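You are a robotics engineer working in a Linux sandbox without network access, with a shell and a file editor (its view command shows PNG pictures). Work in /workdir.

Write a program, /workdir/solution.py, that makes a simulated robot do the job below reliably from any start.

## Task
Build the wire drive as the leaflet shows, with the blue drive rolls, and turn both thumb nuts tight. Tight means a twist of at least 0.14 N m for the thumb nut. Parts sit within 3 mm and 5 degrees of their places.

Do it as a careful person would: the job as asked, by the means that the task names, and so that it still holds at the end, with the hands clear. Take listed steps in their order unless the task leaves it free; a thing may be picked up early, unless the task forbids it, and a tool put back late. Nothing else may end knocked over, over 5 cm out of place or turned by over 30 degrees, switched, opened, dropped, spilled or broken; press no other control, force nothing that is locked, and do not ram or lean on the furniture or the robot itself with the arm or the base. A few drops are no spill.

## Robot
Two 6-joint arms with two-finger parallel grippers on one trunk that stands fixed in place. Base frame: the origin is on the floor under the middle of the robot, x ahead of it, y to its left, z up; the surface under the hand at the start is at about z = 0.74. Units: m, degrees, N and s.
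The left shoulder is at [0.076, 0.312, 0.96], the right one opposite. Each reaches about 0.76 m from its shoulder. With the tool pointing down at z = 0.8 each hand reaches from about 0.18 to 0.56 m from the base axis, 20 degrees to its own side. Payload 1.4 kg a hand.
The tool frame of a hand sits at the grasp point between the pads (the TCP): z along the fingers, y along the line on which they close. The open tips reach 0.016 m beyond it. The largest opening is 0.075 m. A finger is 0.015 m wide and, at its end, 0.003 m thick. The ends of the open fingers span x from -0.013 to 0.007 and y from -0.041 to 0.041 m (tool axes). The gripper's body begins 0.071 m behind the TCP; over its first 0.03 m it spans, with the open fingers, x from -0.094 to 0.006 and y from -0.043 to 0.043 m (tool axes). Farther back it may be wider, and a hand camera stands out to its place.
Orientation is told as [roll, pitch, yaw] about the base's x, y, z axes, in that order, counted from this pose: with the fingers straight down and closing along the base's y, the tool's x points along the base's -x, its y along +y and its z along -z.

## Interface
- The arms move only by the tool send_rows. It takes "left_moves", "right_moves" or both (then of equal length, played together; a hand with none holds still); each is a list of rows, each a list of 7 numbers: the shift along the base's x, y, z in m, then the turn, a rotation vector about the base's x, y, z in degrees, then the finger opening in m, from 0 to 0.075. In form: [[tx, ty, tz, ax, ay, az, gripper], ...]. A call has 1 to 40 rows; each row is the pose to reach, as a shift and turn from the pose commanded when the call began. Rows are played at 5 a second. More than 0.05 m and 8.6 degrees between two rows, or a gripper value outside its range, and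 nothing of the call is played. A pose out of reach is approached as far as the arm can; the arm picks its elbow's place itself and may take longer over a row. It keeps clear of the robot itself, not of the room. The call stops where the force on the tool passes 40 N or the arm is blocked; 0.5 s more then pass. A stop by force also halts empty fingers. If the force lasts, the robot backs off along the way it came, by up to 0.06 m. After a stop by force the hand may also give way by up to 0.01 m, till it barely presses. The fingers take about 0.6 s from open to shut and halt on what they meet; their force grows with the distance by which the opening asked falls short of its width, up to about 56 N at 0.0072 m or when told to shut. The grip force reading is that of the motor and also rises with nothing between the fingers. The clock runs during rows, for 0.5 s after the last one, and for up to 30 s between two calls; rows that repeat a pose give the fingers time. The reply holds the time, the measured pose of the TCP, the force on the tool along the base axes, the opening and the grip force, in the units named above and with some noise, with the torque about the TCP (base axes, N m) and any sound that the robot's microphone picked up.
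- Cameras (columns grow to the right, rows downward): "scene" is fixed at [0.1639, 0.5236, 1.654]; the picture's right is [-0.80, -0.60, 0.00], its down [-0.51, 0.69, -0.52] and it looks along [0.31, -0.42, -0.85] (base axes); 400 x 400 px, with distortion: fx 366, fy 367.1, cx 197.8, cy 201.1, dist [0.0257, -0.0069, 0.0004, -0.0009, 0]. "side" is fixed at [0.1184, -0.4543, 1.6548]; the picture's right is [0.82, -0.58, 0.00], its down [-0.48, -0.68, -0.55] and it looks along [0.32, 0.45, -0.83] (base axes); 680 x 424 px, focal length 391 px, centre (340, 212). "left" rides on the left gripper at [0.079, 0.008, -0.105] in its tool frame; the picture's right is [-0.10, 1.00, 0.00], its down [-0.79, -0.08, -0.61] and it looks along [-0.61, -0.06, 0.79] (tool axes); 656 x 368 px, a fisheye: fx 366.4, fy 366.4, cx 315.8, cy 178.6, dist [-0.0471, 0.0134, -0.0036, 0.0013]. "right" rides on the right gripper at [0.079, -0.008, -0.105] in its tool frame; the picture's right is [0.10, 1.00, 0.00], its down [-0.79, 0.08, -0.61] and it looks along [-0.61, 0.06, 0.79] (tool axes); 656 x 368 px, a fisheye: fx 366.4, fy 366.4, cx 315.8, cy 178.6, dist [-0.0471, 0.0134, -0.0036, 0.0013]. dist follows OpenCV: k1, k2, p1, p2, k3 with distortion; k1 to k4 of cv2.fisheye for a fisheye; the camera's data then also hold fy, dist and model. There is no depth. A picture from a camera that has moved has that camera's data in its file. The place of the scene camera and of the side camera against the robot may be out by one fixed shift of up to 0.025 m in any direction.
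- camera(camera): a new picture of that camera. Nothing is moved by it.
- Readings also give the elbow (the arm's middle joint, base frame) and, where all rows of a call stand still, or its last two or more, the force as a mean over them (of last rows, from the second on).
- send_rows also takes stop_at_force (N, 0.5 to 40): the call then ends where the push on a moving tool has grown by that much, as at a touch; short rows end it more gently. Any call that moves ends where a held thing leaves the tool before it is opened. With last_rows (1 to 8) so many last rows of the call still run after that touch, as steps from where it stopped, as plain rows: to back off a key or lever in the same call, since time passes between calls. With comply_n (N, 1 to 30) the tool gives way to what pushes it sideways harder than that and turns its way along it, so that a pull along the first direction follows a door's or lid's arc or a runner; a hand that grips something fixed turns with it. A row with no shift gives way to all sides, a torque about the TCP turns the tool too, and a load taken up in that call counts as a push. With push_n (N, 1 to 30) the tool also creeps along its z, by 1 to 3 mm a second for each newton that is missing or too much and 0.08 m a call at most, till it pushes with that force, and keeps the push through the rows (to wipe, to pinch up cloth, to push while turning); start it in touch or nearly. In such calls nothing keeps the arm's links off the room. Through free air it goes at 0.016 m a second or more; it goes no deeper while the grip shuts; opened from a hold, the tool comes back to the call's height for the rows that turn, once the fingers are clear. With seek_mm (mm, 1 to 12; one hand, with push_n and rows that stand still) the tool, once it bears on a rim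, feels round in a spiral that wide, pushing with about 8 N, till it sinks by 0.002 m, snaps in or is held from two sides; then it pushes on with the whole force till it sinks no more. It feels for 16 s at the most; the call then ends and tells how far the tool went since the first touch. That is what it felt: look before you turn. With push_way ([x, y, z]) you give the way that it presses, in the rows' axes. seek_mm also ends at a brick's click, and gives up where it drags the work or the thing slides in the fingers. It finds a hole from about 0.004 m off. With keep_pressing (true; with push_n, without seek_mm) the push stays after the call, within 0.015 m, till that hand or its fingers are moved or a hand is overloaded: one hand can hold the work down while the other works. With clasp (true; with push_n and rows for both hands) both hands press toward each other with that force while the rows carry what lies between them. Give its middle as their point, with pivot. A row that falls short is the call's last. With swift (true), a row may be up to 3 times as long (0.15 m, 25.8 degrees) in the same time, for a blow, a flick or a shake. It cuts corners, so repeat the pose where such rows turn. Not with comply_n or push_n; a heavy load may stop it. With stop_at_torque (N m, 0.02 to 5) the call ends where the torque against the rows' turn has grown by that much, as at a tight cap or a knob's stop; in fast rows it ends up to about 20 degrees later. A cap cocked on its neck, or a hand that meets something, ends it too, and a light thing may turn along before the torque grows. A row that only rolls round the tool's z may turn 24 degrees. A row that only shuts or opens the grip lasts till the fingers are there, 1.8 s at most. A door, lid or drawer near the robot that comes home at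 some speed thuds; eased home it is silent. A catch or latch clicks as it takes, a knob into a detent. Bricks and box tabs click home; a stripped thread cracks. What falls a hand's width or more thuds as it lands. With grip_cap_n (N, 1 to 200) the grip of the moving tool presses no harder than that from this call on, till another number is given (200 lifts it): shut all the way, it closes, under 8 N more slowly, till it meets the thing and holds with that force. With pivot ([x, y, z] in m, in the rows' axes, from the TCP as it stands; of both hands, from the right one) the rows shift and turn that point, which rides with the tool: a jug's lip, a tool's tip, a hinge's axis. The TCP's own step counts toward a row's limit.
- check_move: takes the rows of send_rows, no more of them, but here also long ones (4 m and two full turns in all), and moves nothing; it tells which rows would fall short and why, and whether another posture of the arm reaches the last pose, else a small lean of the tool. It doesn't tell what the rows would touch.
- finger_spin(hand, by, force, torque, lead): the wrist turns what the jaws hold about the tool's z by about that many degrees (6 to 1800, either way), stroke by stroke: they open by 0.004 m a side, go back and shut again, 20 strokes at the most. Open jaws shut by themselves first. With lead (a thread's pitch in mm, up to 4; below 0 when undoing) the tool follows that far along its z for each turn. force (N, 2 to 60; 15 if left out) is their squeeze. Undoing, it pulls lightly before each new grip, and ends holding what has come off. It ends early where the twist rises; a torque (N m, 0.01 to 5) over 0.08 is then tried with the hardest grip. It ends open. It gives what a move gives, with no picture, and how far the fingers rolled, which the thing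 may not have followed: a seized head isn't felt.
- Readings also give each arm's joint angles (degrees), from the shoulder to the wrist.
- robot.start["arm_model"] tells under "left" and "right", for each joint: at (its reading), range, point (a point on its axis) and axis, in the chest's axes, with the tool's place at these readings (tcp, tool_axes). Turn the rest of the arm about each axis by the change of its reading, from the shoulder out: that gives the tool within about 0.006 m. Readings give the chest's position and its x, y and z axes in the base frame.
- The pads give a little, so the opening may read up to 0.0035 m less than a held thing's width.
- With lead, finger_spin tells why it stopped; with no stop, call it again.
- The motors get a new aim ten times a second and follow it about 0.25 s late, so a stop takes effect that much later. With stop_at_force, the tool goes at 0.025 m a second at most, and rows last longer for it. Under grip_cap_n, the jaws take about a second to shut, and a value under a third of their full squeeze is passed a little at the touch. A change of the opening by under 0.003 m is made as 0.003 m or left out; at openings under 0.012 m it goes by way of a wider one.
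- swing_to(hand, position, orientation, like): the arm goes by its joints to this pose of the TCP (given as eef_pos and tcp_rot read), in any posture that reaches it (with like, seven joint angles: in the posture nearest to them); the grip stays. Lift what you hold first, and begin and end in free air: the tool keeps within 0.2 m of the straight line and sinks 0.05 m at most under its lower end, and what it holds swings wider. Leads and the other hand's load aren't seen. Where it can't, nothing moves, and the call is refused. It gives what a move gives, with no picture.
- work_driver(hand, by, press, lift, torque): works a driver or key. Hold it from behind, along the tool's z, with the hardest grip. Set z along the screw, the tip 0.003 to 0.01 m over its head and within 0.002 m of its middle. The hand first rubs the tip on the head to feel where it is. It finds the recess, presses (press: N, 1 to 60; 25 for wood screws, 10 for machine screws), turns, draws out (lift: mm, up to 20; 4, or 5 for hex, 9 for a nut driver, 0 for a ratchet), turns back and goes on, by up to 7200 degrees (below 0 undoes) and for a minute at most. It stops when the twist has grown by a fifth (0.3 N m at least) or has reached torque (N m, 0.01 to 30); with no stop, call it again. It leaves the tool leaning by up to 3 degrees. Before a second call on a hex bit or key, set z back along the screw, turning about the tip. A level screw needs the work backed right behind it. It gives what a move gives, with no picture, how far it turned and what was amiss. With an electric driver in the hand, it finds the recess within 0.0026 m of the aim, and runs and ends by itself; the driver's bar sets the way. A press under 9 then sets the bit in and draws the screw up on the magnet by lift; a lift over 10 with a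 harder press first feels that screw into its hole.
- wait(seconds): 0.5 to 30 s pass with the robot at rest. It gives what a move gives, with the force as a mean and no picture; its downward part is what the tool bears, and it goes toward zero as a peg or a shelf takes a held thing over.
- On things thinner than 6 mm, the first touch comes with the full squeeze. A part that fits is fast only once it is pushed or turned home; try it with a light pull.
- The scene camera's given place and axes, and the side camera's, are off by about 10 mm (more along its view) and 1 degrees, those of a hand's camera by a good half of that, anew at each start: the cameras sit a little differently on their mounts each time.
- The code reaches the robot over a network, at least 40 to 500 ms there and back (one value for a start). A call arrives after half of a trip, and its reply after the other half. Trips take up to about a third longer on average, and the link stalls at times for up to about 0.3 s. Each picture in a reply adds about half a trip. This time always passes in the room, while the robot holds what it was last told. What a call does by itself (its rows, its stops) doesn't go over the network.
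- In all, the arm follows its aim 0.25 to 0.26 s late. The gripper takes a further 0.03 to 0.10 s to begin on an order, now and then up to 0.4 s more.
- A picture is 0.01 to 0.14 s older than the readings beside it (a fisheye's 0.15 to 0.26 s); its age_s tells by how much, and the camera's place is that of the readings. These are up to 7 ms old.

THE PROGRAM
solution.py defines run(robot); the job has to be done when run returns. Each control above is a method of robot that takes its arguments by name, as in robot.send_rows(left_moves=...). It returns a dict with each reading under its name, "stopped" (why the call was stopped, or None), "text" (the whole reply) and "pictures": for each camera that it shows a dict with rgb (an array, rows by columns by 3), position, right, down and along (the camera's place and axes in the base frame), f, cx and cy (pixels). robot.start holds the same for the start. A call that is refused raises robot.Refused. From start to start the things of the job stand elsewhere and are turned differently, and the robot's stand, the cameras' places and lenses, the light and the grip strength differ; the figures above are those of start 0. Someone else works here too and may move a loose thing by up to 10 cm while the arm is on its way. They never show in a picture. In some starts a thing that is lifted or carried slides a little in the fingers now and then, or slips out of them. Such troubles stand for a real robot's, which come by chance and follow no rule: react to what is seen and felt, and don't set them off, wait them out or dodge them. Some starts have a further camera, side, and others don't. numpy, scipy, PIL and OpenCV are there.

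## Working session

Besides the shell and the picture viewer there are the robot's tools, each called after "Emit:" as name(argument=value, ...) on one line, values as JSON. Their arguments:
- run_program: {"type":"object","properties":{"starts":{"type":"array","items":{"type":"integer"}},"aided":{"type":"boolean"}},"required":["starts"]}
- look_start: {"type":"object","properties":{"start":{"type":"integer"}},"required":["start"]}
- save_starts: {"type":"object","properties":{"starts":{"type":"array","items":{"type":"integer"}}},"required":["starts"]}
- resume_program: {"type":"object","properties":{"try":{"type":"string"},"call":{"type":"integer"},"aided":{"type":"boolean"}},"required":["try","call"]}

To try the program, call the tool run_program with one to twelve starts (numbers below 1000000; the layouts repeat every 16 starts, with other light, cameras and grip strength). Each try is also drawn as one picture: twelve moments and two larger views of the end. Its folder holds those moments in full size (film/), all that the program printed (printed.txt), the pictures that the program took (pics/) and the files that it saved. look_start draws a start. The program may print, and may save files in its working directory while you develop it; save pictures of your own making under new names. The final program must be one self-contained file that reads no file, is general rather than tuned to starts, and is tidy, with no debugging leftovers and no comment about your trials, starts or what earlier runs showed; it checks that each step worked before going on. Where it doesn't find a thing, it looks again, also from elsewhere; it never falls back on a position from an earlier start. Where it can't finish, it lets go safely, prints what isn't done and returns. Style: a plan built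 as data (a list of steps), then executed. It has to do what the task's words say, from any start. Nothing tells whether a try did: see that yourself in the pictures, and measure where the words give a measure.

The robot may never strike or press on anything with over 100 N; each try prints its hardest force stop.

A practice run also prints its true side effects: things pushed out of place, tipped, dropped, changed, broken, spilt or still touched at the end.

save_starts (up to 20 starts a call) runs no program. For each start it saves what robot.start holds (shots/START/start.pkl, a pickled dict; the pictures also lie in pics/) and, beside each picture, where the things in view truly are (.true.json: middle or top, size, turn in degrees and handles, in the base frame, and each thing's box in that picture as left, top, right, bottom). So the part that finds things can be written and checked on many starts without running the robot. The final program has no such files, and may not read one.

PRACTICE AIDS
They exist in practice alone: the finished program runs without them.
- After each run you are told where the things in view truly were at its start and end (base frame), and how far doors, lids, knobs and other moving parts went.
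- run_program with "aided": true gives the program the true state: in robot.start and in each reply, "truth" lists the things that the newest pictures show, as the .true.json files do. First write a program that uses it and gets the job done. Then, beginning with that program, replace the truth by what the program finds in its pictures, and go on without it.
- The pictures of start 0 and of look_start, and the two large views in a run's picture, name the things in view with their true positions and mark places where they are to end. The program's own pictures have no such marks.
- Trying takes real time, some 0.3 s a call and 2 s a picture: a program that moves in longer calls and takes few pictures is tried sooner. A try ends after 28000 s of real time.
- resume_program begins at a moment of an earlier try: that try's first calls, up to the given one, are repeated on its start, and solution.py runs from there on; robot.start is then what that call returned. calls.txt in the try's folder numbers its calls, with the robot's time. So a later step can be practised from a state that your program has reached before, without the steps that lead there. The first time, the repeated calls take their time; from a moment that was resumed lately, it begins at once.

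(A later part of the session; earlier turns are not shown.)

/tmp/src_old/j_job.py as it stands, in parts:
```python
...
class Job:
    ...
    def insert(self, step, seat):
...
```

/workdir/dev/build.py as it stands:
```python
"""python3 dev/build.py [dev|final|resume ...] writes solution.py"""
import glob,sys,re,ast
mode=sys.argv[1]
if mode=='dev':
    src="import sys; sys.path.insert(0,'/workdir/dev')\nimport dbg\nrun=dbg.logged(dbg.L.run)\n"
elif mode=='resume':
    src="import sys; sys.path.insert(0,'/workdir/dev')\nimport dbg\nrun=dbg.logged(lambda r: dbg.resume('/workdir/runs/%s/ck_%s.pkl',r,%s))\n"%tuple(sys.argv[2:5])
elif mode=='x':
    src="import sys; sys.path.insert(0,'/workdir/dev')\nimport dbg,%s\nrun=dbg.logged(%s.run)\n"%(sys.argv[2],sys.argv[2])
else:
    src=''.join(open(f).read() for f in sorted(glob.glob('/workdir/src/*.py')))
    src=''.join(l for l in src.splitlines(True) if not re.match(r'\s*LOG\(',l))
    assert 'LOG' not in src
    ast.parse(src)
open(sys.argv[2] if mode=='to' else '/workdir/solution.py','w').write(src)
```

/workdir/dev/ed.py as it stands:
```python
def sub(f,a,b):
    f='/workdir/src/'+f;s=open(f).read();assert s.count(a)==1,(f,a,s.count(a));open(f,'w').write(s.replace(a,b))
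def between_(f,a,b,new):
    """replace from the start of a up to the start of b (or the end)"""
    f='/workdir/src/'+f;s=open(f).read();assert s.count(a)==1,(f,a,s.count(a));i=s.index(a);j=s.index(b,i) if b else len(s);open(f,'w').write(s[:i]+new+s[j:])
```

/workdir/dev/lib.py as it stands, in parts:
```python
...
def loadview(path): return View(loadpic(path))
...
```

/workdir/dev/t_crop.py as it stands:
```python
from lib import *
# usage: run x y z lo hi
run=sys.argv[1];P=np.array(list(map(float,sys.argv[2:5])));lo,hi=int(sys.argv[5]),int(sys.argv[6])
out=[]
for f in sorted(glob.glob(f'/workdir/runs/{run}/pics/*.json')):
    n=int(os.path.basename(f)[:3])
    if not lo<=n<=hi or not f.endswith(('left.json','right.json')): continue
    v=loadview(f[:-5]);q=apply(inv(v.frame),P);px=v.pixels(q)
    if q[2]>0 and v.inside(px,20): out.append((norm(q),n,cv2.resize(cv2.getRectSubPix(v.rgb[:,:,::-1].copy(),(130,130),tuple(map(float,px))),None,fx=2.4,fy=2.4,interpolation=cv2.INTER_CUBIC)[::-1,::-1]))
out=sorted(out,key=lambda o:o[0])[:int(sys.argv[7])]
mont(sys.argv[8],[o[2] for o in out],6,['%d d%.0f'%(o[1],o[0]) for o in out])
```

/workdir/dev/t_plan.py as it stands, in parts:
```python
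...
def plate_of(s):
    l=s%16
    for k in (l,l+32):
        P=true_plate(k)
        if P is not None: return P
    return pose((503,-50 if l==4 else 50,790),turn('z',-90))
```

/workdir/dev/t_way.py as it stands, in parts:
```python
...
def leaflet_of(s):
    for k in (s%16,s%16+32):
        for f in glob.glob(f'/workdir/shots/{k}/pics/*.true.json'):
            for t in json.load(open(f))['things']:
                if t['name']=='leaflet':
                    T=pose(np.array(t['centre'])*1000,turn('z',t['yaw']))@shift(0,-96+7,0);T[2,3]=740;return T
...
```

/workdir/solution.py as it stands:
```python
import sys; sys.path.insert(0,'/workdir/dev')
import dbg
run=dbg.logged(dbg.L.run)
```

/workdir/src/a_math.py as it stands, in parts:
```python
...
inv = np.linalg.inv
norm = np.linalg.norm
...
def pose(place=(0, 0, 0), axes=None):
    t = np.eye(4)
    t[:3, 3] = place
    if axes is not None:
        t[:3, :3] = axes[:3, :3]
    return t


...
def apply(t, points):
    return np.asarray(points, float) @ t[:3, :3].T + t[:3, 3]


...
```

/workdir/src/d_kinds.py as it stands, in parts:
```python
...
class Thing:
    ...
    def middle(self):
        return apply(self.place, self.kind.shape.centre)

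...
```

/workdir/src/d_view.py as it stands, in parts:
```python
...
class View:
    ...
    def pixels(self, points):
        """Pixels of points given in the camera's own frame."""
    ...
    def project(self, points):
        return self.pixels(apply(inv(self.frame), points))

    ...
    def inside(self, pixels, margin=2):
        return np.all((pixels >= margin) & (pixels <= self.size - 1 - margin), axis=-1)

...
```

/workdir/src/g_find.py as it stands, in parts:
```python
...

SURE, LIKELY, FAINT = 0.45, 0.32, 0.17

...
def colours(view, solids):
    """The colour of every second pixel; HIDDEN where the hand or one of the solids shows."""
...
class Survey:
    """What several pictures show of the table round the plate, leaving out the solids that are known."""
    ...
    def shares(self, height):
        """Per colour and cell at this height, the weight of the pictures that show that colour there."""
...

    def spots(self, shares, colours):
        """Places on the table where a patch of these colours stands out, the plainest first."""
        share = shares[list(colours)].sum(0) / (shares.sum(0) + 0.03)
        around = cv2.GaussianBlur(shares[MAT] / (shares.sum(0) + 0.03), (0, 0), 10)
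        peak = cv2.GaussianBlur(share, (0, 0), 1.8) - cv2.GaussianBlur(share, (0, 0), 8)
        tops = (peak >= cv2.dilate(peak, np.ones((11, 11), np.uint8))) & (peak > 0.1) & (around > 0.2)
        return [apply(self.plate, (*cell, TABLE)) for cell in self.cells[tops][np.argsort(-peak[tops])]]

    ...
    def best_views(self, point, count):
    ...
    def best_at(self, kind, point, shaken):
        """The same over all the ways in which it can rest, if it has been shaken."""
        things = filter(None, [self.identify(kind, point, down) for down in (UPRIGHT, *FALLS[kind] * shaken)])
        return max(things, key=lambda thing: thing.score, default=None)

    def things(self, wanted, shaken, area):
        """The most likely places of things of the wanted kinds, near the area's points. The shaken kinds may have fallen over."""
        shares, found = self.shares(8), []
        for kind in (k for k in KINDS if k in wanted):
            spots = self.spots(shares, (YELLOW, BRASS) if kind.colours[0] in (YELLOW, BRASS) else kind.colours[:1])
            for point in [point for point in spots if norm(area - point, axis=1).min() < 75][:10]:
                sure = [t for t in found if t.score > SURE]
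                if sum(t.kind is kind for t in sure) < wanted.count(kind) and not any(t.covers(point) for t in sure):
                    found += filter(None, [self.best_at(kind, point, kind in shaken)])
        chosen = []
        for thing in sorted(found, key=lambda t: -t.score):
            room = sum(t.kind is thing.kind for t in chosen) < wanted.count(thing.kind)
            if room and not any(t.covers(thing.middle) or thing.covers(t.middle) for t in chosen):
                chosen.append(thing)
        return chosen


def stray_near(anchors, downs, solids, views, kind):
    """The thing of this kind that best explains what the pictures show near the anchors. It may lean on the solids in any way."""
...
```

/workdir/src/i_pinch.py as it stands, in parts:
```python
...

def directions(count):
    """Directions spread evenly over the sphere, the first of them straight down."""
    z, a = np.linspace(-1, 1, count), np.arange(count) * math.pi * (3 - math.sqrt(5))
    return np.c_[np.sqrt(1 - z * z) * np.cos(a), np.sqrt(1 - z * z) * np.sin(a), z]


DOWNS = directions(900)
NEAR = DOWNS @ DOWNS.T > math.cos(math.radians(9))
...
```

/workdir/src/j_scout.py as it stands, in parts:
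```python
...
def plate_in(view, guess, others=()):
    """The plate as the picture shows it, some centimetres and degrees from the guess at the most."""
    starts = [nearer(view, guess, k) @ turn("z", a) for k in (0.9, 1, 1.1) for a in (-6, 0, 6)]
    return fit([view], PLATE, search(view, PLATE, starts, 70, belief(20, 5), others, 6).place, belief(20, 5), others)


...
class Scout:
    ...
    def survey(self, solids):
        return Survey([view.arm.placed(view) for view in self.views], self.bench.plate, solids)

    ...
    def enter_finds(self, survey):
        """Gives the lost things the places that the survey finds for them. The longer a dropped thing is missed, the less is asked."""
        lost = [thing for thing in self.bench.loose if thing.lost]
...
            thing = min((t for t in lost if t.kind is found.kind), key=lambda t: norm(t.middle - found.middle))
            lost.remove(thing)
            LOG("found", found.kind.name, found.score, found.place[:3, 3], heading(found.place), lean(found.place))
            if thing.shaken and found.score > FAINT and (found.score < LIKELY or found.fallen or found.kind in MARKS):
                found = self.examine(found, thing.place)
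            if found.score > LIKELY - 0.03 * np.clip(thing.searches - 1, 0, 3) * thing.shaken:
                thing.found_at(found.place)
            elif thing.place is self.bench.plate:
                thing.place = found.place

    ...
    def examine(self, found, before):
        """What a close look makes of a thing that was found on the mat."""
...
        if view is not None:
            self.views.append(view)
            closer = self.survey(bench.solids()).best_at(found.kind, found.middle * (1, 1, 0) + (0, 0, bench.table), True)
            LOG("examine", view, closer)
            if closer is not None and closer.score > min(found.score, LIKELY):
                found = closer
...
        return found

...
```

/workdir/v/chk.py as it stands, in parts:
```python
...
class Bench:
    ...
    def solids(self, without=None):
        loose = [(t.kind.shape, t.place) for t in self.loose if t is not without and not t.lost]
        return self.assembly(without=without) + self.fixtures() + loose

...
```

View /workdir/v/a.png

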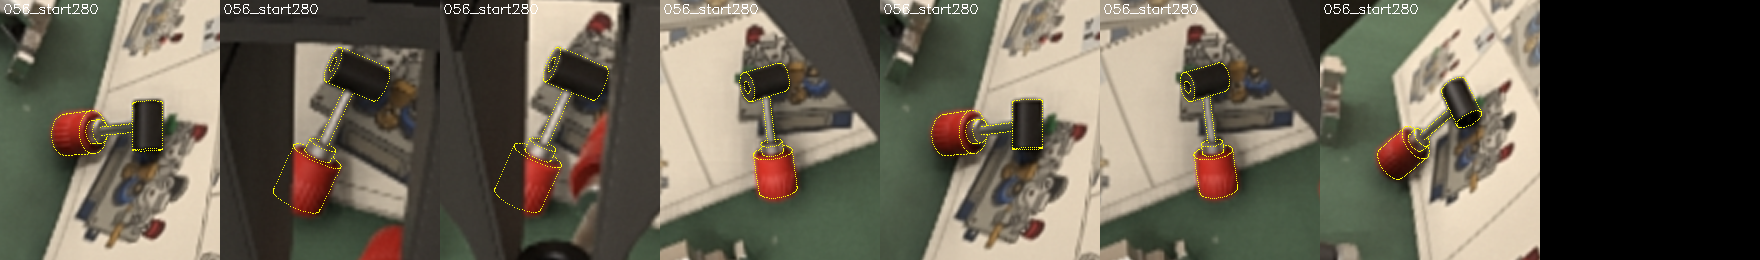

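```bash
cd /workdir; cat > /tmp/e5.py <<'E'
import sys;sys.path.insert(0,'/workdir/dev')
from ed import *
sub('g_find.py','''    def spots(self, shares, colours):
        """Places on the table where a patch of these colours stands out, the plainest first."""
        share = shares[list(colours)].sum(0)''','''    def spots(self, shares, kind):
        """Places on the table where a patch of the kind's main colour stands out, the plainest first."""
        share = shares[[YELLOW, BRASS] if kind.colours[0] in (YELLOW, BRASS) else [kind.colours[0]]].sum(0)''')
sub('g_find.py','''            spots = self.spots(shares, (YELLOW, BRASS) if kind.colours[0] in (YELLOW, BRASS) else kind.colours[:1])
            for point in [point for point in spots if''','''            for point in [point for point in self.spots(shares, kind) if''')
sub('g_find.py','''    def things(self, wanted, shaken, area):''','''    def leaning(self, kind, near):
        """The same in any pose at all, at the spot nearest to this point; or None."""
        point = min(self.spots(self.shares(8), kind), key=lambda spot: norm(spot - near), default=near)
        views = [self.views[k] for k in self.best_views(point, 4)]
        return stray_near([pose(point)], map(tuple, directions(40)), self.solids, views, kind) if len(views) > 1 else None

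    def things(self, wanted, shaken, area):''')
sub('j_scout.py','''            closer = self.survey(bench.solids()).best_at(found.kind, found.middle * (1, 1, 0) + (0, 0, bench.table), True)
            LOG("examine", view, closer)
            if closer is not None and closer.score > min(found.score, LIKELY):
                found = closer
''','''            survey, foot = self.survey(bench.solids()), found.middle * (1, 1, 0) + (0, 0, bench.table)
            closer = survey.best_at(found.kind, foot, True)
            LOG("examine", view, closer)
            if closer is not None and closer.score > min(found.score, LIKELY):
                found = closer
            if found.score < PLAIN and (leaning := survey.leaning(found.kind, foot)):
                LOG("leaning", leaning.score, leaning.middle, -leaning.place[2, :3])
                found = leaning if leaning.score > max(found.score + 0.08, PLAIN) else found
''')
sub('j_scout.py','(found.score < LIKELY or found.fallen','(found.score < PLAIN or found.fallen')
sub('g_find.py','SURE, LIKELY, FAINT = 0.45, 0.32, 0.17','SURE, PLAIN, LIKELY, FAINT = 0.45, 0.38, 0.32, 0.17')
# directions() is needed before the survey
src=open('/workdir/src/i_pinch.py').read()
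i=src.index('def directions(count)');j=src.index('DOWNS = directions')
block=src[i:j];open('/workdir/src/i_pinch.py','w').write(src[:i].rstrip('\n')+'\n'+src[j:])
open('/workdir/src/a_math.py','a').write('\n\n'+block.rstrip('\n')+'\n')
E
python3 /tmp/e5.py; tail -22 src/a_math.py; sed -n 28,40p src/i_pinch.py; python3 dev/build.py dev; cd dev; cat > t_x7.py <<'E'
from t_fallen import *
def load(run,P,xy,lo,hi):
    vs=[]
    for g in sorted(glob.glob(f'/workdir/runs/{run}/pics/*t.json')):
        n=int(os.path.basename(g)[:3])
        if not lo<=n<=hi: continue
        v=loadview(g[:-5]);q=apply(inv(v.frame),(*xy,750))
        if not(q[2]>0 and v.inside(v.pixels(q),25)): continue
        if v.inside(v.project(P[:3,3]),-30):
            r=plate_in(v,P)
            if r.score>0.3 and r.length>200: v.frame=P@inv(r.place)@v.frame;vs.append(v)
    return vs
for run,k,xy,lo,hi in [[('056_start280',TENSIONER,(640,-352),112,175),('056_start280',NUT,(560,-380),112,175),('056_start280',LARGE_GEAR,(470,-400),112,175)],[('056_start281',NUT,(546,-38),280,400),('056_start281',RIGHT_ARM,(600,50),280,400),('056_start281',MIDDLE_GUIDE,(538,-140),280,400)]][int(sys.argv[1])]:
    s=int(run[-3:])%16;P=plate_of(s);vs=load(run,P,xy,lo,hi);t0=time.time()
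    t=Survey(vs,P,[(PLATE,P),(LEAFLET,leaflet_of(s))]).leaning(k,np.array([*xy,740.]))
    print(run,k.name,len(vs),t and ('%.2f'%t.score,t.middle.round(),(-t.place[2,:3]).round(2)),'%.0fs'%(time.time()-t0))
E
timeout 400 python3 t_x7.py 0 & timeout 400 python3 t_x7.py 1; wait
```

```text
def angle(t):
    return math.degrees(norm(rotvec(t)))


def upright(t):
    return pose(t[:3, 3], turn("z", heading(t)))


def between(a, b, share):
    return pose(a[:3, 3] + share * (b[:3, 3] - a[:3, 3]),
                rot(share * rotvec(b @ inv(a))) @ a[:3, :3])


def cross(a, b):
    return a[..., [1, 2, 0]] * b[..., [2, 0, 1]] - a[..., [2, 0, 1]] * b[..., [1, 2, 0]]


def directions(count):
    """Directions spread evenly over the sphere, the first of them straight down."""
    z, a = np.linspace(-1, 1, count), np.arange(count) * math.pi * (3 - math.sqrt(5))
    return np.c_[np.sqrt(1 - z * z) * np.cos(a), np.sqrt(1 - z * z) * np.sin(a), z]
    return (faces("y", 11.8, lug) + faces("x", 23.7, lug) + faces("y", 10.1, *fork) + faces("y", 21.2, (0, 0, 14))
            + faces("z", 27.7, (0, 0, 14), (side * 16, -26, 14)) + faces("z", 21.3, *fork))


# Where the pads can close on a part: a frame midway between them, their distance, and their directions (degrees from the frame's y).
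SITES = {SMALL_GEAR: wheel_sites(18, (18, 15), (26.5, 5)), LARGE_GEAR: wheel_sites(20, (21.3, 16), (41.5, 5)),
         BLUE_ROLL: wheel_sites(11.3, (40, 7)), NUT: wheel_sites(14.5, (26, 8)),
         MIDDLE_GUIDE: block_sites(13.8, 23.7), INLET_GUIDE: block_sites(15.5, 19.6), LEFT_ARM: arm_sites(-1), RIGHT_ARM: arm_sites(1),
         TENSIONER: wheel_sites(23.3, (16.2, 5), (16.2, 19)) + barrel("y", 23.1, (0, 52, 12))}
REVERSIBLE = (BLUE_ROLL, TENSIONER)
DOWNS = directions(900)
NEAR = DOWNS @ DOWNS.T > math.cos(math.radians(9))

056_start280 tensioner 13 ('0.46', array([ 606., -350.,  778.]), array([ 0.26,  0.85, -0.46])) 33s
056_start280 thumb nut 13 ('0.27', array([ 573., -364.,  780.]), array([-0.65,  0.31, -0.69])) 20s
056_start280 large gear 14 ('0.40', array([ 516., -436.,  760.]), array([-0.96,  0.05, -0.26])) 23s
Traceback (most recent call last):
    m, n = a.shape[-2:]
    ^^^^
ValueError: not enough values to unpack (expected 2, got 0)

During handling of the above exception, another exception occurred:

Traceback (most recent call last):
  File "/workdir/dev/t_x7.py", line 15, in <module>
    t=Survey(vs,P,[(PLATE,P),(LEAFLET,leaflet_of(s))]).leaning(k,np.array([*xy,740.]))
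      ~~~~~~^^^^^^^^^^^^^^^^^^^^^^^^^^^^^^^^^^^^^^^^^^
  File "/workdir/src/g_find.py", line 77, in __init__
    self.labels = [colours(view, solids) for view in views]
                   ~~~~~~~^^^^^^^^^^^^^^
  File "/workdir/src/g_find.py", line 59, in colours
    hidden |= silhouette(view, shape, place, pixels, 2.0)
              ~~~~~~~~~~^^^^^^^^^^^^^^^^^^^^^^^^^^^^^^^^^
  File "/workdir/src/g_find.py", line 65, in silhouette
    back = inv(place)
numpy.linalg.LinAlgError: 0-dimensional array given. Array must be at least two-dimensional
```

```bash
cd /workdir; cat > /tmp/e6.py <<'E'
import sys;sys.path.insert(0,'/workdir/dev')
from ed import *
sub('j_scout.py','max(found.score + 0.08, PLAIN)','max(found.score + 0.08, SURE - 0.02)')
E
python3 /tmp/e6.py; python3 dev/build.py dev; python3 dev/build.py final; python3 dev/lint.py | grep -v "unused local"; python3 -c "
import importlib.util,time
t=time.time();s=importlib.util.spec_from_file_location('s','/workdir/solution.py');m=importlib.util.module_from_spec(s);s.loader.exec_module(m);print('import',time.time()-t)"; grep -n "LOG\|open(" solution.py | head; cp solution.py bak/final_057.py; cp -r src bak/src_9; grep -n "def examine" -A20 solution.py; grep -n "def enter_finds" -A16 solution.py
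```

```text
unused def run
unused global run
stored never loaded []
2424 lines; longest 147
import 0.43651676177978516
1862:    def examine(self, found, before):
1863-        """What a close look makes of a thing that was found on the mat."""
1864-        bench, view = self.bench, self.close_look(found, found.place)
1865-        if view is not None:
1866-            self.views.append(view)
1867-            survey, foot = self.survey(bench.solids()), found.middle * (1, 1, 0) + (0, 0, bench.table)
1868-            closer = survey.best_at(found.kind, foot, True)
1869-            if closer is not None and closer.score > min(found.score, LIKELY):
1870-                found = closer
1871-            if found.score < PLAIN and (leaning := survey.leaning(found.kind, foot)):
1872-                found = leaning if leaning.score > max(found.score + 0.08, SURE - 0.02) else found
1873-            found.place = right_way_up(view, found, before)
1874-        return found
1875-
1876-    def search_plate(self, thing):
1877-        """Looks whether a dropped thing lies on the plate."""
1878-        bench = self.bench
1879-        arm = min(bench.arms, key=lambda a: norm(bench.plate[:3, 3] - a.chain.base))
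1880-        views = [self.look_from(arm, tool) for tool in self.postures(arm, 100)]
1881-        for view in views:
1882-            view.frame = bench.plate @ inv(fit([view], PLATE, bench.plate, belief(1.5, 0.3), bench.assembly()[1:]).place) @ view.frame
1834:    def enter_finds(self, survey):
1835-        """Gives the lost things the places that the survey finds for them. The longer a dropped thing is missed, the less is asked."""
1836-        lost = [thing for thing in self.bench.loose if thing.lost]
1837-        for found in survey.things([thing.kind for thing in lost], [thing.kind for thing in lost if thing.shaken], self.table_points()):
1838-            thing = min((t for t in lost if t.kind is found.kind), key=lambda t: norm(t.middle - found.middle))
1839-            lost.remove(thing)
1840-            if thing.shaken and found.score > FAINT and (found.score < PLAIN or found.fallen or found.kind in MARKS):
1841-                found = self.examine(found, thing.place)
1842-            if found.score > LIKELY - 0.03 * np.clip(thing.searches - 1, 0, 3) * thing.shaken:
1843-                thing.found_at(found.place)
1844-            elif thing.place is self.bench.plate:
1845-                thing.place = found.place
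1846-
1847-    def close_look(self, thing, place):
1848-        """A close picture of the thing at this place, or None."""
1849-        bench, middle, options = self.bench, apply(place, thing.kind.shape.centre), []
1850-        for arm, yaw, tilt in itertools.product(bench.arms, range(0, 360, 15), (8, 20, 32)):
```

Emit:
run_program(starts=[300,301,302,303,304,305,306,307,308,309,310,312])

```text
start 300: the program ran to its end; ended at 1671 s after 606 calls; force stops 0; side effects: none; picture: runs/057_start300/film.png
truly, at the start (base frame, m): small gear middle [0.579, 0.155, 0.749], turned -74.0 degrees; large gear middle [0.403, 0.287, 0.75], turned -81.0 degrees; drive roll middle [0.41, -0.045, 0.746], turned -58.0 degrees; left-hand pressure arm middle [0.691, 0.259, 0.761], turned -84.0 degrees; tensioner middle [0.502, -0.091, 0.752], turned -93.0 degrees; large gear middle [0.45, 0.368, 0.75], turned -69.0 degrees; drive roll middle [0.54, -0.303, 0.746], turned -57.0 degrees; right-hand pressure arm middle [0.599, 0.256, 0.761], turned -69.0 degrees; tensioner middle [0.614, -0.121, 0.752], turned -83.0 degrees; middle wire guide middle [0.484, 0.174, 0.757], turned -119.0 degrees; inlet guide middle [0.489, 0.296, 0.757], turned -119.0 degrees; thumb nut middle [0.603, -0.255, 0.747], turned -55.0 degrees; thumb nut middle [0.516, -0.219, 0.747], turned -106.0 degrees; drive roll middle [0.463, -0.215, 0.746], turned -90.0 degrees
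truly, at the end (base frame, m): small gear middle [0.469, 0.05, 0.799], turned -135.0 degrees; large gear middle [0.482, 0.081, 0.8], turned -132.0 degrees; drive roll middle [0.482, 0.081, 0.804], turned 18.0 degrees; left-hand pressure arm middle [0.531, 0.091, 0.811], turned -89.0 degrees; tensioner middle [0.551, 0.12, 0.802], turned -90.0 degrees; large gear middle [0.483, 0.019, 0.8], turned -154.0 degrees; drive roll middle [0.483, 0.018, 0.804], turned 148.0 degrees; right-hand pressure arm middle [0.531, 0.008, 0.811], turned -91.0 degrees; tensioner middle [0.551, -0.02, 0.802], turned -90.0 degrees; middle wire guide middle [0.503, 0.05, 0.801], turned -90.0 degrees; inlet guide middle [0.503, 0.119, 0.801], turned -90.0 degrees; thumb nut middle [0.483, 0.019, 0.818], turned 0.0 degrees; thumb nut middle [0.483, 0.081, 0.818], turned -51.0 degrees; drive roll middle [0.463, -0.215, 0.746], turned -90.0 degrees
fit right tensioner: something has been moved
The wire drive is built.

start 301: the program ran to its end; ended at 1374 s after 586 calls; force stops 0; side effects: none; picture: runs/057_start301/film.png
truly, at the start (base frame, m): small gear middle [0.348, 0.1, 0.749], turned -65.0 degrees; large gear middle [0.392, 0.266, 0.75], turned -116.0 degrees; drive roll middle [0.393, -0.082, 0.746], turned -59.0 degrees; left-hand pressure arm middle [0.59, 0.384, 0.761], turned -55.0 degrees; tensioner middle [0.573, -0.065, 0.752], turned -81.0 degrees; large gear middle [0.485, 0.405, 0.75], turned -87.0 degrees; drive roll middle [0.549, -0.303, 0.746], turned -101.0 degrees; right-hand pressure arm middle [0.606, 0.237, 0.761], turned -119.0 degrees; tensioner middle [0.754, -0.217, 0.752], turned -99.0 degrees; middle wire guide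 middle [0.416, 0.145, 0.757], turned -77.0 degrees; inlet guide middle [0.478, 0.304, 0.757], turned -83.0 degrees; thumb nut middle [0.621, -0.138, 0.747], turned -77.0 degrees; thumb nut middle [0.338, -0.249, 0.747], turned -77.0 degrees; drive roll middle [0.463, -0.215, 0.746], turned -90.0 degrees; drive roll middle [0.538, -0.14, 0.746], turned -90.0 degrees
truly, at the end (base frame, m): small gear middle [0.469, 0.05, 0.799], turned -67.0 degrees; large gear middle [0.483, 0.019, 0.8], turned -143.0 degrees; drive roll middle [0.483, 0.082, 0.804], turned 27.0 degrees; left-hand pressure arm middle [0.531, 0.092, 0.811], turned -89.0 degrees; tensioner middle [0.551, 0.12, 0.802], turned -90.0 degrees; large gear middle [0.483, 0.081, 0.8], turned -153.0 degrees; drive roll middle [0.483, 0.02, 0.804], turned 90.0 degrees; right-hand pressure arm middle [0.531, 0.008, 0.811], turned -91.0 degrees; tensioner middle [0.551, -0.019, 0.802], turned -89.0 degrees; middle wire guide middle [0.503, 0.05, 0.801], turned -90.0 degrees; inlet guide middle [0.503, 0.119, 0.801], turned -91.0 degrees; thumb nut middle [0.483, 0.019, 0.818], turned -38.0 degrees; thumb nut middle [0.483, 0.081, 0.818], turned -53.0 degrees; drive roll middle [0.463, -0.215, 0.746], turned -90.0 degrees
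fit small gear: something has been moved
The wire drive is built.

start 302: the program ran to its end; ended at 1517 s after 586 calls; force stops 0; side effects: none; picture: runs/057_start302/film.png
truly, at the start (base frame, m): small gear middle [0.366, 0.114, 0.749], turned -85.0 degrees; large gear middle [0.467, 0.164, 0.75], turned -63.0 degrees; drive roll middle [0.42, -0.147, 0.746], turned -89.0 degrees; left-hand pressure arm middle [0.551, 0.397, 0.761], turned -89.0 degrees; tensioner middle [0.619, -0.068, 0.752], turned -78.0 degrees; large gear middle [0.365, 0.317, 0.75], turned -94.0 degrees; drive roll middle [0.542, -0.285, 0.746], turned -75.0 degrees; right-hand pressure arm middle [0.655, 0.222, 0.761], turned -83.0 degrees; tensioner middle [0.625, -0.255, 0.752], turned -113.0 degrees; middle wire guide middle [0.571, 0.215, 0.757], turned -97.0 degrees; inlet guide middle [0.483, 0.319, 0.757], turned -116.0 degrees; thumb nut middle [0.522, -0.211, 0.747], turned -123.0 degrees; thumb nut middle [0.46, -0.268, 0.747], turned -114.0 degrees; drive roll middle [0.463, -0.215, 0.746], turned -90.0 degrees
truly, at the end (base frame, m): small gear middle [0.469, 0.05, 0.799], turned -92.0 degrees; large gear middle [0.483, 0.019, 0.8], turned 7.0 degrees; drive roll middle [0.483, 0.082, 0.804], turned 14.0 degrees; left-hand pressure arm middle [0.531, 0.091, 0.811], turned -89.0 degrees; tensioner middle [0.551, -0.02, 0.802], turned -90.0 degrees; large gear middle [0.483, 0.081, 0.8], turned -155.0 degrees; drive roll middle [0.482, 0.019, 0.804], turned 165.0 degrees; right-hand pressure arm middle [0.531, 0.009, 0.811], turned -91.0 degrees; tensioner middle [0.551, 0.12, 0.802], turned -90.0 degrees; middle wire guide middle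 [0.503, 0.05, 0.801], turned -90.0 degrees; inlet guide middle [0.503, 0.12, 0.801], turned -90.0 degrees; thumb nut middle [0.483, 0.081, 0.818], turned -68.0 degrees; thumb nut middle [0.483, 0.019, 0.818], turned -72.0 degrees; drive roll middle [0.463, -0.215, 0.746], turned -90.0 degrees
The wire drive is built.

start 303: the program ran to its end; ended at 1609 s after 580 calls; force stops 0; side effects: none; picture: runs/057_start303/film.png
truly, at the start (base frame, m): small gear middle [0.507, 0.221, 0.749], turned -120.0 degrees; large gear middle [0.411, 0.287, 0.75], turned -68.0 degrees; drive roll middle [0.391, -0.023, 0.746], turned -110.0 degrees; left-hand pressure arm middle [0.586, 0.408, 0.761], turned -82.0 degrees; tensioner middle [0.666, -0.14, 0.752], turned -96.0 degrees; large gear middle [0.481, 0.376, 0.75], turned -107.0 degrees; drive roll middle [0.558, -0.33, 0.746], turned -117.0 degrees; right-hand pressure arm middle [0.588, 0.193, 0.761], turned -82.0 degrees; tensioner middle [0.664, -0.273, 0.752], turned -110.0 degrees; middle wire guide middle [0.419, 0.151, 0.757], turned -111.0 degrees; inlet guide middle [0.496, 0.159, 0.757], turned -88.0 degrees; thumb nut middle [0.64, -0.093, 0.747], turned -73.0 degrees; thumb nut middle [0.451, -0.303, 0.747], turned -111.0 degrees; drive roll middle [0.463, -0.215, 0.746], turned -90.0 degrees
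truly, at the end (base frame, m): small gear middle [0.469, 0.05, 0.799], turned -150.0 degrees; large gear middle [0.483, 0.081, 0.8], turned -125.0 degrees; drive roll middle [0.482, 0.082, 0.804], turned -26.0 degrees; left-hand pressure arm middle [0.531, 0.091, 0.811], turned -89.0 degrees; tensioner middle [0.666, -0.14, 0.752], turned -96.0 degrees; large gear middle [0.483, 0.019, 0.8], turned -136.0 degrees; drive roll middle [0.483, 0.02, 0.804], turned 128.0 degrees; right-hand pressure arm middle [0.589, 0.103, 0.766], turned -96.0 degrees; tensioner middle [0.664, -0.273, 0.752], turned -110.0 degrees; middle wire guide middle [0.503, 0.05, 0.801], turned -90.0 degrees; inlet guide middle [0.503, 0.119, 0.801], turned -89.0 degrees; thumb nut middle [0.483, 0.019, 0.818], turned -33.0 degrees; thumb nut middle [0.483, 0.081, 0.818], turned -40.0 degrees; drive roll middle [0.463, -0.215, 0.746], turned -90.0 degrees
fit right pressure arm: the left arm stopped short: stopped in row 15 (left hand): the held thing left the tool; the commanded pose is now the measured one
fit right pressure arm: no arm can bring the right pressure arm
fit right pressure arm: no arm can bring the right pressure arm
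fit right pressure arm: no arm can bring the right pressure arm
fit right pressure arm: no arm can bring the right pressure arm
fit right pressure arm: no arm can bring the right pressure arm
fit right pressure arm: no arm can bring the right pressure arm
fit right pressure arm: no arm can bring the right pressure arm
fit right pressure arm: no arm can bring the right pressure arm
fit right pressure arm: no arm can bring the right pressure arm
Stopped: gave up after 10 tries
Not done: fit right pressure arm, fit left tensioner, fit right tensioner, review left pressure arm, review left tensioner, review right pressure arm, review right tensioner

start 304: the program ran to its end; ended at 1557 s after 603 calls; force stops 0; side effects: none; picture: runs/057_start304/film.png
truly, at the start (base frame, m): small gear middle [0.492, 0.259, 0.749], turned -71.0 degrees; large gear middle [0.382, 0.245, 0.75], turned -94.0 degrees; drive roll middle [0.382, -0.064, 0.746], turned -88.0 degrees; left-hand pressure arm middle [0.602, 0.403, 0.761], turned -100.0 degrees; tensioner middle [0.645, -0.115, 0.752], turned -62.0 degrees; large gear middle [0.388, 0.327, 0.75], turned -85.0 degrees; drive roll middle [0.545, -0.284, 0.746], turned -97.0 degrees; right-hand pressure arm middle [0.599, 0.164, 0.761], turned -109.0 degrees; tensioner middle [0.648, -0.207, 0.752], turned -124.0 degrees; middle wire guide middle [0.459, 0.176, 0.757], turned -99.0 degrees; inlet guide middle [0.442, 0.282, 0.757], turned -114.0 degrees; thumb nut middle [0.452, -0.096, 0.747], turned -64.0 degrees; thumb nut middle [0.408, -0.29, 0.747], turned -110.0 degrees; drive roll middle [0.463, -0.215, 0.746], turned -90.0 degrees
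truly, at the end (base frame, m): small gear middle [0.469, 0.05, 0.799], turned -103.0 degrees; large gear middle [0.482, 0.081, 0.8], turned -134.0 degrees; drive roll middle [0.482, 0.081, 0.804], turned 47.0 degrees; left-hand pressure arm middle [0.531, 0.092, 0.811], turned -89.0 degrees; tensioner middle [0.551, -0.02, 0.802], turned -91.0 degrees; large gear middle [0.483, 0.019, 0.8], turned -122.0 degrees; drive roll middle [0.483, 0.019, 0.804], turned 110.0 degrees; right-hand pressure arm middle [0.531, 0.008, 0.811], turned -91.0 degrees; tensioner middle [0.551, 0.12, 0.802], turned -90.0 degrees; middle wire guide middle [0.503, 0.05, 0.801], turned -90.0 degrees; inlet guide middle [0.503, 0.119, 0.801], turned -91.0 degrees; thumb nut middle [0.483, 0.081, 0.818], turned -24.0 degrees; thumb nut middle [0.483, 0.019, 0.818], turned -55.0 degrees; drive roll middle [0.463, -0.215, 0.746], turned -90.0 degrees
fit left large gear: the left arm stopped short: stopped in row 6 (left hand): the held thing left the tool; the commanded pose is now the measured one
The wire drive is built.

start 305: the program ran to its end; ended at 1654 s after 595 calls; force stops 0; side effects: none; picture: runs/057_start305/film.png
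truly, at the start (base frame, m): small gear middle [0.353, 0.11, 0.749], turned -75.0 degrees; large gear middle [0.493, 0.162, 0.75], turned -62.0 degrees; drive roll middle [0.557, -0.055, 0.746], turned -105.0 degrees; left-hand pressure arm middle [0.543, 0.388, 0.761], turned -70.0 degrees; tensioner middle [0.622, -0.127, 0.752], turned -85.0 degrees; large gear middle [0.333, 0.271, 0.75], turned -79.0 degrees; drive roll middle [0.531, -0.315, 0.746], turned -105.0 degrees; right-hand pressure arm middle [0.599, 0.252, 0.761], turned -116.0 degrees; tensioner middle [0.644, -0.227, 0.752], turned -98.0 degrees; middle wire guide middle [0.529, 0.22, 0.757], turned -75.0 degrees; inlet guide middle [0.49, 0.236, 0.757], turned -96.0 degrees; thumb nut middle [0.465, -0.158, 0.747], turned -84.0 degrees; thumb nut middle [0.458, -0.293, 0.747], turned -90.0 degrees; drive roll middle [0.463, -0.215, 0.746], turned -90.0 degrees; drive roll middle [0.538, -0.14, 0.746], turned -90.0 degrees
truly, at the end (base frame, m): small gear middle [0.469, 0.05, 0.799], turned -91.0 degrees; large gear middle [0.483, 0.019, 0.8], turned -7.0 degrees; drive roll middle [0.483, 0.019, 0.804], turned -1.0 degrees; left-hand pressure arm middle [0.531, 0.091, 0.811], turned -89.0 degrees; tensioner middle [0.551, -0.02, 0.802], turned -90.0 degrees; large gear middle [0.482, 0.081, 0.8], turned -106.0 degrees; drive roll middle [0.482, 0.081, 0.804], turned 23.0 degrees; right-hand pressure arm middle [0.531, 0.008, 0.811], turned -91.0 degrees; tensioner middle [0.551, 0.12, 0.802], turned -90.0 degrees; middle wire guide middle [0.503, 0.05, 0.801], turned -90.0 degrees; inlet guide middle [0.503, 0.119, 0.801], turned -90.0 degrees; thumb nut middle [0.483, 0.019, 0.818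], turned -44.0 degrees; thumb nut middle [0.483, 0.081, 0.818], turned -30.0 degrees; drive roll middle [0.463, -0.215, 0.746], turned -90.0 degrees
fit left large gear: something has been moved
The wire drive is built.

start 306: the program ran to its end; ended at 1435 s after 596 calls; force stops 0; side effects: none; picture: runs/057_start306/film.png
truly, at the start (base frame, m): small gear middle [0.444, 0.178, 0.749], turned -82.0 degrees; large gear middle [0.371, 0.3, 0.75], turned -94.0 degrees; drive roll middle [0.451, -0.153, 0.746], turned -89.0 degrees; left-hand pressure arm middle [0.547, 0.374, 0.761], turned -92.0 degrees; tensioner middle [0.625, -0.056, 0.752], turned -70.0 degrees; large gear middle [0.415, 0.37, 0.75], turned -81.0 degrees; drive roll middle [0.594, -0.321, 0.746], turned -60.0 degrees; right-hand pressure arm middle [0.625, 0.142, 0.761], turned -124.0 degrees; tensioner middle [0.689, -0.198, 0.752], turned -125.0 degrees; middle wire guide middle [0.547, 0.236, 0.757], turned -75.0 degrees; inlet guide middle [0.46, 0.28, 0.757], turned -115.0 degrees; thumb nut middle [0.622, -0.18, 0.747], turned -80.0 degrees; thumb nut middle [0.43, -0.333, 0.747], turned -88.0 degrees; drive roll middle [0.463, -0.215, 0.746], turned -90.0 degrees
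truly, at the end (base frame, m): small gear middle [0.47, 0.05, 0.799], turned -106.0 degrees; large gear middle [0.483, 0.019, 0.8], turned -156.0 degrees; drive roll middle [0.482, 0.081, 0.804], turned 6.0 degrees; left-hand pressure arm middle [0.531, 0.091, 0.811], turned -89.0 degrees; tensioner middle [0.551, 0.12, 0.802], turned -90.0 degrees; large gear middle [0.483, 0.081, 0.8], turned -156.0 degrees; drive roll middle [0.482, 0.019, 0.804], turned 168.0 degrees; right-hand pressure arm middle [0.531, 0.008, 0.811], turned -91.0 degrees; tensioner middle [0.551, -0.02, 0.802], turned -90.0 degrees; middle wire guide middle [0.503, 0.05, 0.801], turned -90.0 degrees; inlet guide middle [0.503, 0.119, 0.801], turned -90.0 degrees; thumb nut middle [0.483, 0.019, 0.818], turned -40.0 degrees; thumb nut middle [0.483, 0.081, 0.818], turned -18.0 degrees; drive roll middle [0.463, -0.215, 0.746], turned -90.0 degrees
fit right large gear: something has been moved
The wire drive is built.

start 307: the program ran to its end; ended at 1743 s after 718 calls; force stops 0; side effects: none; picture: runs/057_start307/film.png
truly, at the start (base frame, m): small gear middle [0.518, 0.21, 0.749], turned -113.0 degrees; large gear middle [0.362, 0.165, 0.75], turned -78.0 degrees; drive roll middle [0.401, -0.157, 0.746], turned -84.0 degrees; left-hand pressure arm middle [0.652, 0.414, 0.761], turned -92.0 degrees; tensioner middle [0.635, -0.025, 0.752], turned -106.0 degrees; large gear middle [0.438, 0.281, 0.75], turned -78.0 degrees; drive roll middle [0.542, -0.295, 0.746], turned -71.0 degrees; right-hand pressure arm middle [0.67, 0.272, 0.761], turned -56.0 degrees; tensioner middle [0.636, -0.231, 0.752], turned -117.0 degrees; middle wire guide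 middle [0.451, 0.172, 0.757], turned -56.0 degrees; inlet guide middle [0.514, 0.34, 0.757], turned -99.0 degrees; thumb nut middle [0.54, -0.189, 0.747], turned -84.0 degrees; thumb nut middle [0.389, -0.221, 0.747], turned -112.0 degrees; drive roll middle [0.463, -0.215, 0.746], turned -90.0 degrees
truly, at the end (base frame, m): small gear middle [0.469, 0.05, 0.799], turned 46.0 degrees; large gear middle [0.483, 0.081, 0.8], turned -104.0 degrees; drive roll middle [0.482, 0.081, 0.804], turned 43.0 degrees; left-hand pressure arm middle [0.531, 0.092, 0.811], turned -89.0 degrees; tensioner middle [0.551, -0.02, 0.802], turned -90.0 degrees; large gear middle [0.482, 0.019, 0.8], turned -104.0 degrees; drive roll middle [0.482, 0.019, 0.804], turned 148.0 degrees; right-hand pressure arm middle [0.531, 0.009, 0.811], turned -91.0 degrees; tensioner middle [0.551, 0.12, 0.802], turned -90.0 degrees; middle wire guide middle [0.503, 0.05, 0.801], turned -90.0 degrees; inlet guide middle [0.503, 0.119, 0.801], turned -90.0 degrees; thumb nut middle [0.483, 0.019, 0.818], turned -47.0 degrees; thumb nut middle [0.483, 0.081, 0.818], turned -58.0 degrees; drive roll middle [0.463, -0.215, 0.746], turned -90.0 degrees
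fit small gear: the left arm stopped short: stopped in row 8 (left hand): the held thing left the tool; the commanded pose is now the measured one
fit right blue roll: the right arm stopped short: stopped in row 7 (right hand): the held thing left the tool; the commanded pose is now the measured one
The wire drive is built.

start 308: the program ran to its end; ended at 1534 s after 576 calls; force stops 0; side effects: none; picture: runs/057_start308/film.png
truly, at the start (base frame, m): small gear middle [0.43, 0.12, 0.749], turned -106.0 degrees; large gear middle [0.34, 0.058, 0.75], turned -62.0 degrees; drive roll middle [0.408, -0.238, 0.746], turned -77.0 degrees; left-hand pressure arm middle [0.551, 0.321, 0.761], turned -61.0 degrees; tensioner middle [0.638, -0.255, 0.752], turned -97.0 degrees; large gear middle [0.427, 0.256, 0.75], turned -71.0 degrees; drive roll middle [0.544, -0.402, 0.746], turned -79.0 degrees; right-hand pressure arm middle [0.587, 0.131, 0.761], turned -94.0 degrees; tensioner middle [0.756, -0.253, 0.752], turned -84.0 degrees; middle wire guide middle [0.461, 0.067, 0.757], turned -123.0 degrees; inlet guide middle [0.525, 0.202, 0.757], turned -97.0 degrees; thumb nut middle [0.626, -0.35, 0.747], turned -116.0 degrees; thumb nut middle [0.357, -0.331, 0.747], turned -120.0 degrees; drive roll middle [0.463, -0.315, 0.746], turned -90.0 degrees
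truly, at the end (base frame, m): small gear middle [0.469, -0.05, 0.799], turned -120.0 degrees; large gear middle [0.482, -0.019, 0.8], turned -73.0 degrees; drive roll middle [0.482, -0.018, 0.804], turned 107.0 degrees; left-hand pressure arm middle [0.531, -0.008, 0.811], turned -89.0 degrees; tensioner middle [0.551, 0.02, 0.802], turned -90.0 degrees; large gear middle [0.482, -0.081, 0.8], turned -83.0 degrees; drive roll middle [0.482, -0.081, 0.804], turned 55.0 degrees; right-hand pressure arm middle [0.531, -0.092, 0.811], turned -91.0 degrees; tensioner middle [0.551, -0.12, 0.802], turned -90.0 degrees; middle wire guide middle [0.503, -0.05, 0.801], turned -90.0 degrees; inlet guide middle [0.503, 0.019, 0.801], turned -90.0 degrees; thumb nut middle [0.483, -0.081, 0.818], turned -61.0 degrees; thumb nut middle [0.483, -0.019, 0.818], turned -65.0 degrees; drive roll middle [0.463, -0.315, 0.746], turned -90.0 degrees; drive roll middle [0.538, -0.24, 0.746], turned -90.0 degrees
The wire drive is built.

start 309: the program ran to its end; ended at 1540 s after 617 calls; force stops 0; side effects: none; picture: runs/057_start309/film.png
truly, at the start (base frame, m): small gear middle [0.341, 0.16, 0.749], turned -58.0 degrees; large gear middle [0.487, 0.282, 0.75], turned -93.0 degrees; drive roll middle [0.464, -0.134, 0.746], turned -95.0 degrees; left-hand pressure arm middle [0.59, 0.419, 0.761], turned -86.0 degrees; tensioner middle [0.573, -0.065, 0.752], turned -105.0 degrees; large gear middle [0.494, 0.42, 0.75], turned -119.0 degrees; drive roll middle [0.552, -0.336, 0.746], turned -88.0 degrees; right-hand pressure arm middle [0.605, 0.285, 0.761], turned -89.0 degrees; tensioner middle [0.68, -0.215, 0.752], turned -86.0 degrees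; middle wire guide middle [0.511, 0.197, 0.757], turned -103.0 degrees; inlet guide middle [0.568, 0.166, 0.757], turned -52.0 degrees; thumb nut middle [0.642, -0.139, 0.747], turned -72.0 degrees; thumb nut middle [0.393, -0.263, 0.747], turned -70.0 degrees; drive roll middle [0.463, -0.215, 0.746], turned -90.0 degrees; drive roll middle [0.538, -0.14, 0.746], turned -90.0 degrees
truly, at the end (base frame, m): small gear middle [0.469, 0.05, 0.799], turned -81.0 degrees; large gear middle [0.483, 0.019, 0.8], turned -106.0 degrees; drive roll middle [0.482, 0.082, 0.804], turned 63.0 degrees; left-hand pressure arm middle [0.531, 0.092, 0.811], turned -89.0 degrees; tensioner middle [0.551, -0.02, 0.802], turned -90.0 degrees; large gear middle [0.483, 0.081, 0.8], turned 171.0 degrees; drive roll middle [0.482, 0.02, 0.804], turned 133.0 degrees; right-hand pressure arm middle [0.531, 0.008, 0.811], turned -91.0 degrees; tensioner middle [0.551, 0.12, 0.802], turned -90.0 degrees; middle wire guide middle [0.503, 0.05, 0.801], turned -89.0 degrees; inlet guide middle [0.503, 0.119, 0.801], turned -90.0 degrees; thumb nut middle [0.483, 0.019, 0.818], turned -26.0 degrees; thumb nut middle [0.483, 0.081, 0.818], turned 0.0 degrees; drive roll middle [0.463, -0.215, 0.746], turned -90.0 degrees
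fit left blue roll: something has been moved
The wire drive is built.

start 310: the program ran to its end; ended at 1476 s after 600 calls; force stops 0; side effects: none; picture: runs/057_start310/film.png
truly, at the start (base frame, m): small gear middle [0.56, 0.218, 0.749], turned -121.0 degrees; large gear middle [0.413, 0.184, 0.75], turned -90.0 degrees; drive roll middle [0.387, -0.036, 0.746], turned -83.0 degrees; left-hand pressure arm middle [0.641, 0.409, 0.761], turned -95.0 degrees; tensioner middle [0.549, -0.066, 0.752], turned -59.0 degrees; large gear middle [0.366, 0.33, 0.75], turned -99.0 degrees; drive roll middle [0.563, -0.305, 0.746], turned -102.0 degrees; right-hand pressure arm middle [0.637, 0.155, 0.761], turned -64.0 degrees; tensioner middle [0.629, -0.21, 0.752], turned -69.0 degrees; middle wire guide middle [0.506, 0.238, 0.757], turned -92.0 degrees; inlet guide middle [0.506, 0.181, 0.757], turned -68.0 degrees; thumb nut middle [0.524, -0.242, 0.747], turned -69.0 degrees; thumb nut middle [0.401, -0.165, 0.747], turned -111.0 degrees; drive roll middle [0.463, -0.215, 0.746], turned -90.0 degrees
truly, at the end (base frame, m): small gear middle [0.469, 0.05, 0.799], turned -159.0 degrees; large gear middle [0.483, 0.081, 0.8], turned -117.0 degrees; drive roll middle [0.483, 0.082, 0.804], turned 63.0 degrees; left-hand pressure arm middle [0.531, 0.091, 0.811], turned -89.0 degrees; tensioner middle [0.551, -0.02, 0.802], turned -90.0 degrees; large gear middle [0.483, 0.019, 0.8], turned -169.0 degrees; drive roll middle [0.483, 0.018, 0.804], turned 96.0 degrees; right-hand pressure arm middle [0.531, 0.009, 0.811], turned -91.0 degrees; tensioner middle [0.551, 0.12, 0.802], turned -90.0 degrees; middle wire guide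 middle [0.503, 0.05, 0.801], turned -90.0 degrees; inlet guide middle [0.503, 0.119, 0.801], turned -89.0 degrees; thumb nut middle [0.483, 0.019, 0.818], turned -16.0 degrees; thumb nut middle [0.483, 0.081, 0.818], turned -55.0 degrees; drive roll middle [0.463, -0.215, 0.746], turned -90.0 degrees
The wire drive is built.

start 312: the program ran to its end; ended at 1050 s after 417 calls; force stops 0; side effects: none; picture: runs/057_start312/film.png
truly, at the start (base frame, m): small gear middle [0.449, -0.149, 0.749], turned -158.0 degrees; large gear middle [0.396, -0.111, 0.75], turned -113.0 degrees; drive roll middle [0.24, -0.327, 0.746], turned -121.0 degrees; left-hand pressure arm middle [0.659, -0.134, 0.761], turned -134.0 degrees; tensioner middle [0.348, -0.458, 0.752], turned -153.0 degrees; large gear middle [0.579, -0.104, 0.75], turned -118.0 degrees; drive roll middle [0.218, -0.618, 0.746], turned -137.0 degrees; right-hand pressure arm middle [0.605, -0.246, 0.761], turned -137.0 degrees; tensioner middle [0.35, -0.579, 0.752], turned -160.0 degrees; middle wire guide middle [0.51, -0.264, 0.757], turned -131.0 degrees; inlet guide middle [0.499, -0.182, 0.757], turned -115.0 degrees; thumb nut middle [0.258, -0.41, 0.747], turned -165.0 degrees; thumb nut middle [0.1, -0.488, 0.747], turned -139.0 degrees; drive roll middle [0.282, -0.479, 0.746], turned -135.0 degrees; drive roll middle [0.176, -0.479, 0.746], turned -135.0 degrees; leaflet middle [0.63, -0.452, 0.873], turned -137.0 degrees
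truly, at the end (base frame, m): small gear middle [0.368, -0.297, 0.799], turned -176.0 degrees; large gear middle [0.398, -0.284, 0.8], turned -161.0 degrees; drive roll middle [0.354, -0.328, 0.804], turned -152.0 degrees; left-hand pressure arm middle [0.659, -0.134, 0.761], turned -134.0 degrees; tensioner middle [0.348, -0.458, 0.752], turned -153.0 degrees; large gear middle [0.355, -0.328, 0.8], turned -149.0 degrees; drive roll middle [0.399, -0.283, 0.804], turned -54.0 degrees; right-hand pressure arm middle [0.605, -0.246, 0.761], turned -137.0 degrees; tensioner middle [0.35, -0.579, 0.752], turned -160.0 degrees; middle wire guide middle [0.51, -0.264, 0.757], turned -131.0 degrees; inlet guide middle [0.499, -0.182, 0.757], turned -115.0 degrees; thumb nut middle [0.399, -0.284, 0.818], turned -80.0 degrees; thumb nut middle [0.1, -0.488, 0.747], turned -139.0 degrees; drive roll middle [0.282, -0.479, 0.746], turned -135.0 degrees; drive roll middle [0.176, -0.479, 0.746], turned -135.0 degrees; leaflet middle [0.63, -0.452, 0.873], turned -137.0 degrees
start right thumb nut: no thumb nut was found
start right thumb nut: the thumb nut is not where it was seen
start right thumb nut: the right arm stopped short: out of reach
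start right thumb nut: the right arm stopped short: out of reach
start right thumb nut: the right arm stopped short: out of reach
start right thumb nut: the right arm stopped short: out of reach
start right thumb nut: the right arm stopped short: out of reach
start right thumb nut: the right arm stopped short: out of reach
start right thumb nut: the right arm stopped short: out of reach
start right thumb nut: the right arm stopped short: out of reach
Stopped: gave up after 10 tries
Not done: start right thumb nut, tighten right thumb nut, fit middle guide, fit inlet guide, fit left pressure arm, fit right pressure arm, fit left tensioner, fit right tensioner, review left pressure arm, review left tensioner, review right pressure arm, review right tensioner
```

```bash
cd /workdir; tail -75 runs/057_start312/calls.txt | cut -c1-110 | awk 'NR%2==0' | head -40; cd dev; python3 t_crop.py 057_start312 100 -488 748 0 2000 12 /workdir/v/a.png;python3 t_crop.py 057_start303 589 103 766 560 2000 6 /workdir/v/b.png
```

```text
344 882.4 s camera
346 891.9 s send_rows
348 895.0 s wait
350 899.4 s send_rows
352 902.5 s wait
354 905.7 s send_rows
356 908.8 s wait
358 914.0 s send_rows
360 917.1 s wait
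362 921.6 s send_rows
364 924.8 s wait
366 930.4 s send_rows
368 933.5 s wait
370 937.9 s send_rows
372 941.0 s wait
374 948.0 s send_rows
376 951.1 s wait
378 955.7 s send_rows
380 958.8 s wait
382 963.0 s send_rows
384 966.2 s wait
386 970.3 s send_rows
388 973.5 s wait
390 984.1 s send_rows
392 987.2 s wait
394 993.4 s send_rows
396 1001.8 s send_rows
398 1005.0 s wait
400 1009.3 s send_rows
402 1012.4 s wait
404 1016.6 s send_rows
406 1019.7 s wait
408 1025.0 s send_rows
410 1030.2 s send_rows
412 1035.4 s send_rows
414 1041.0 s send_rows
416 1046.0 s send_rows
```

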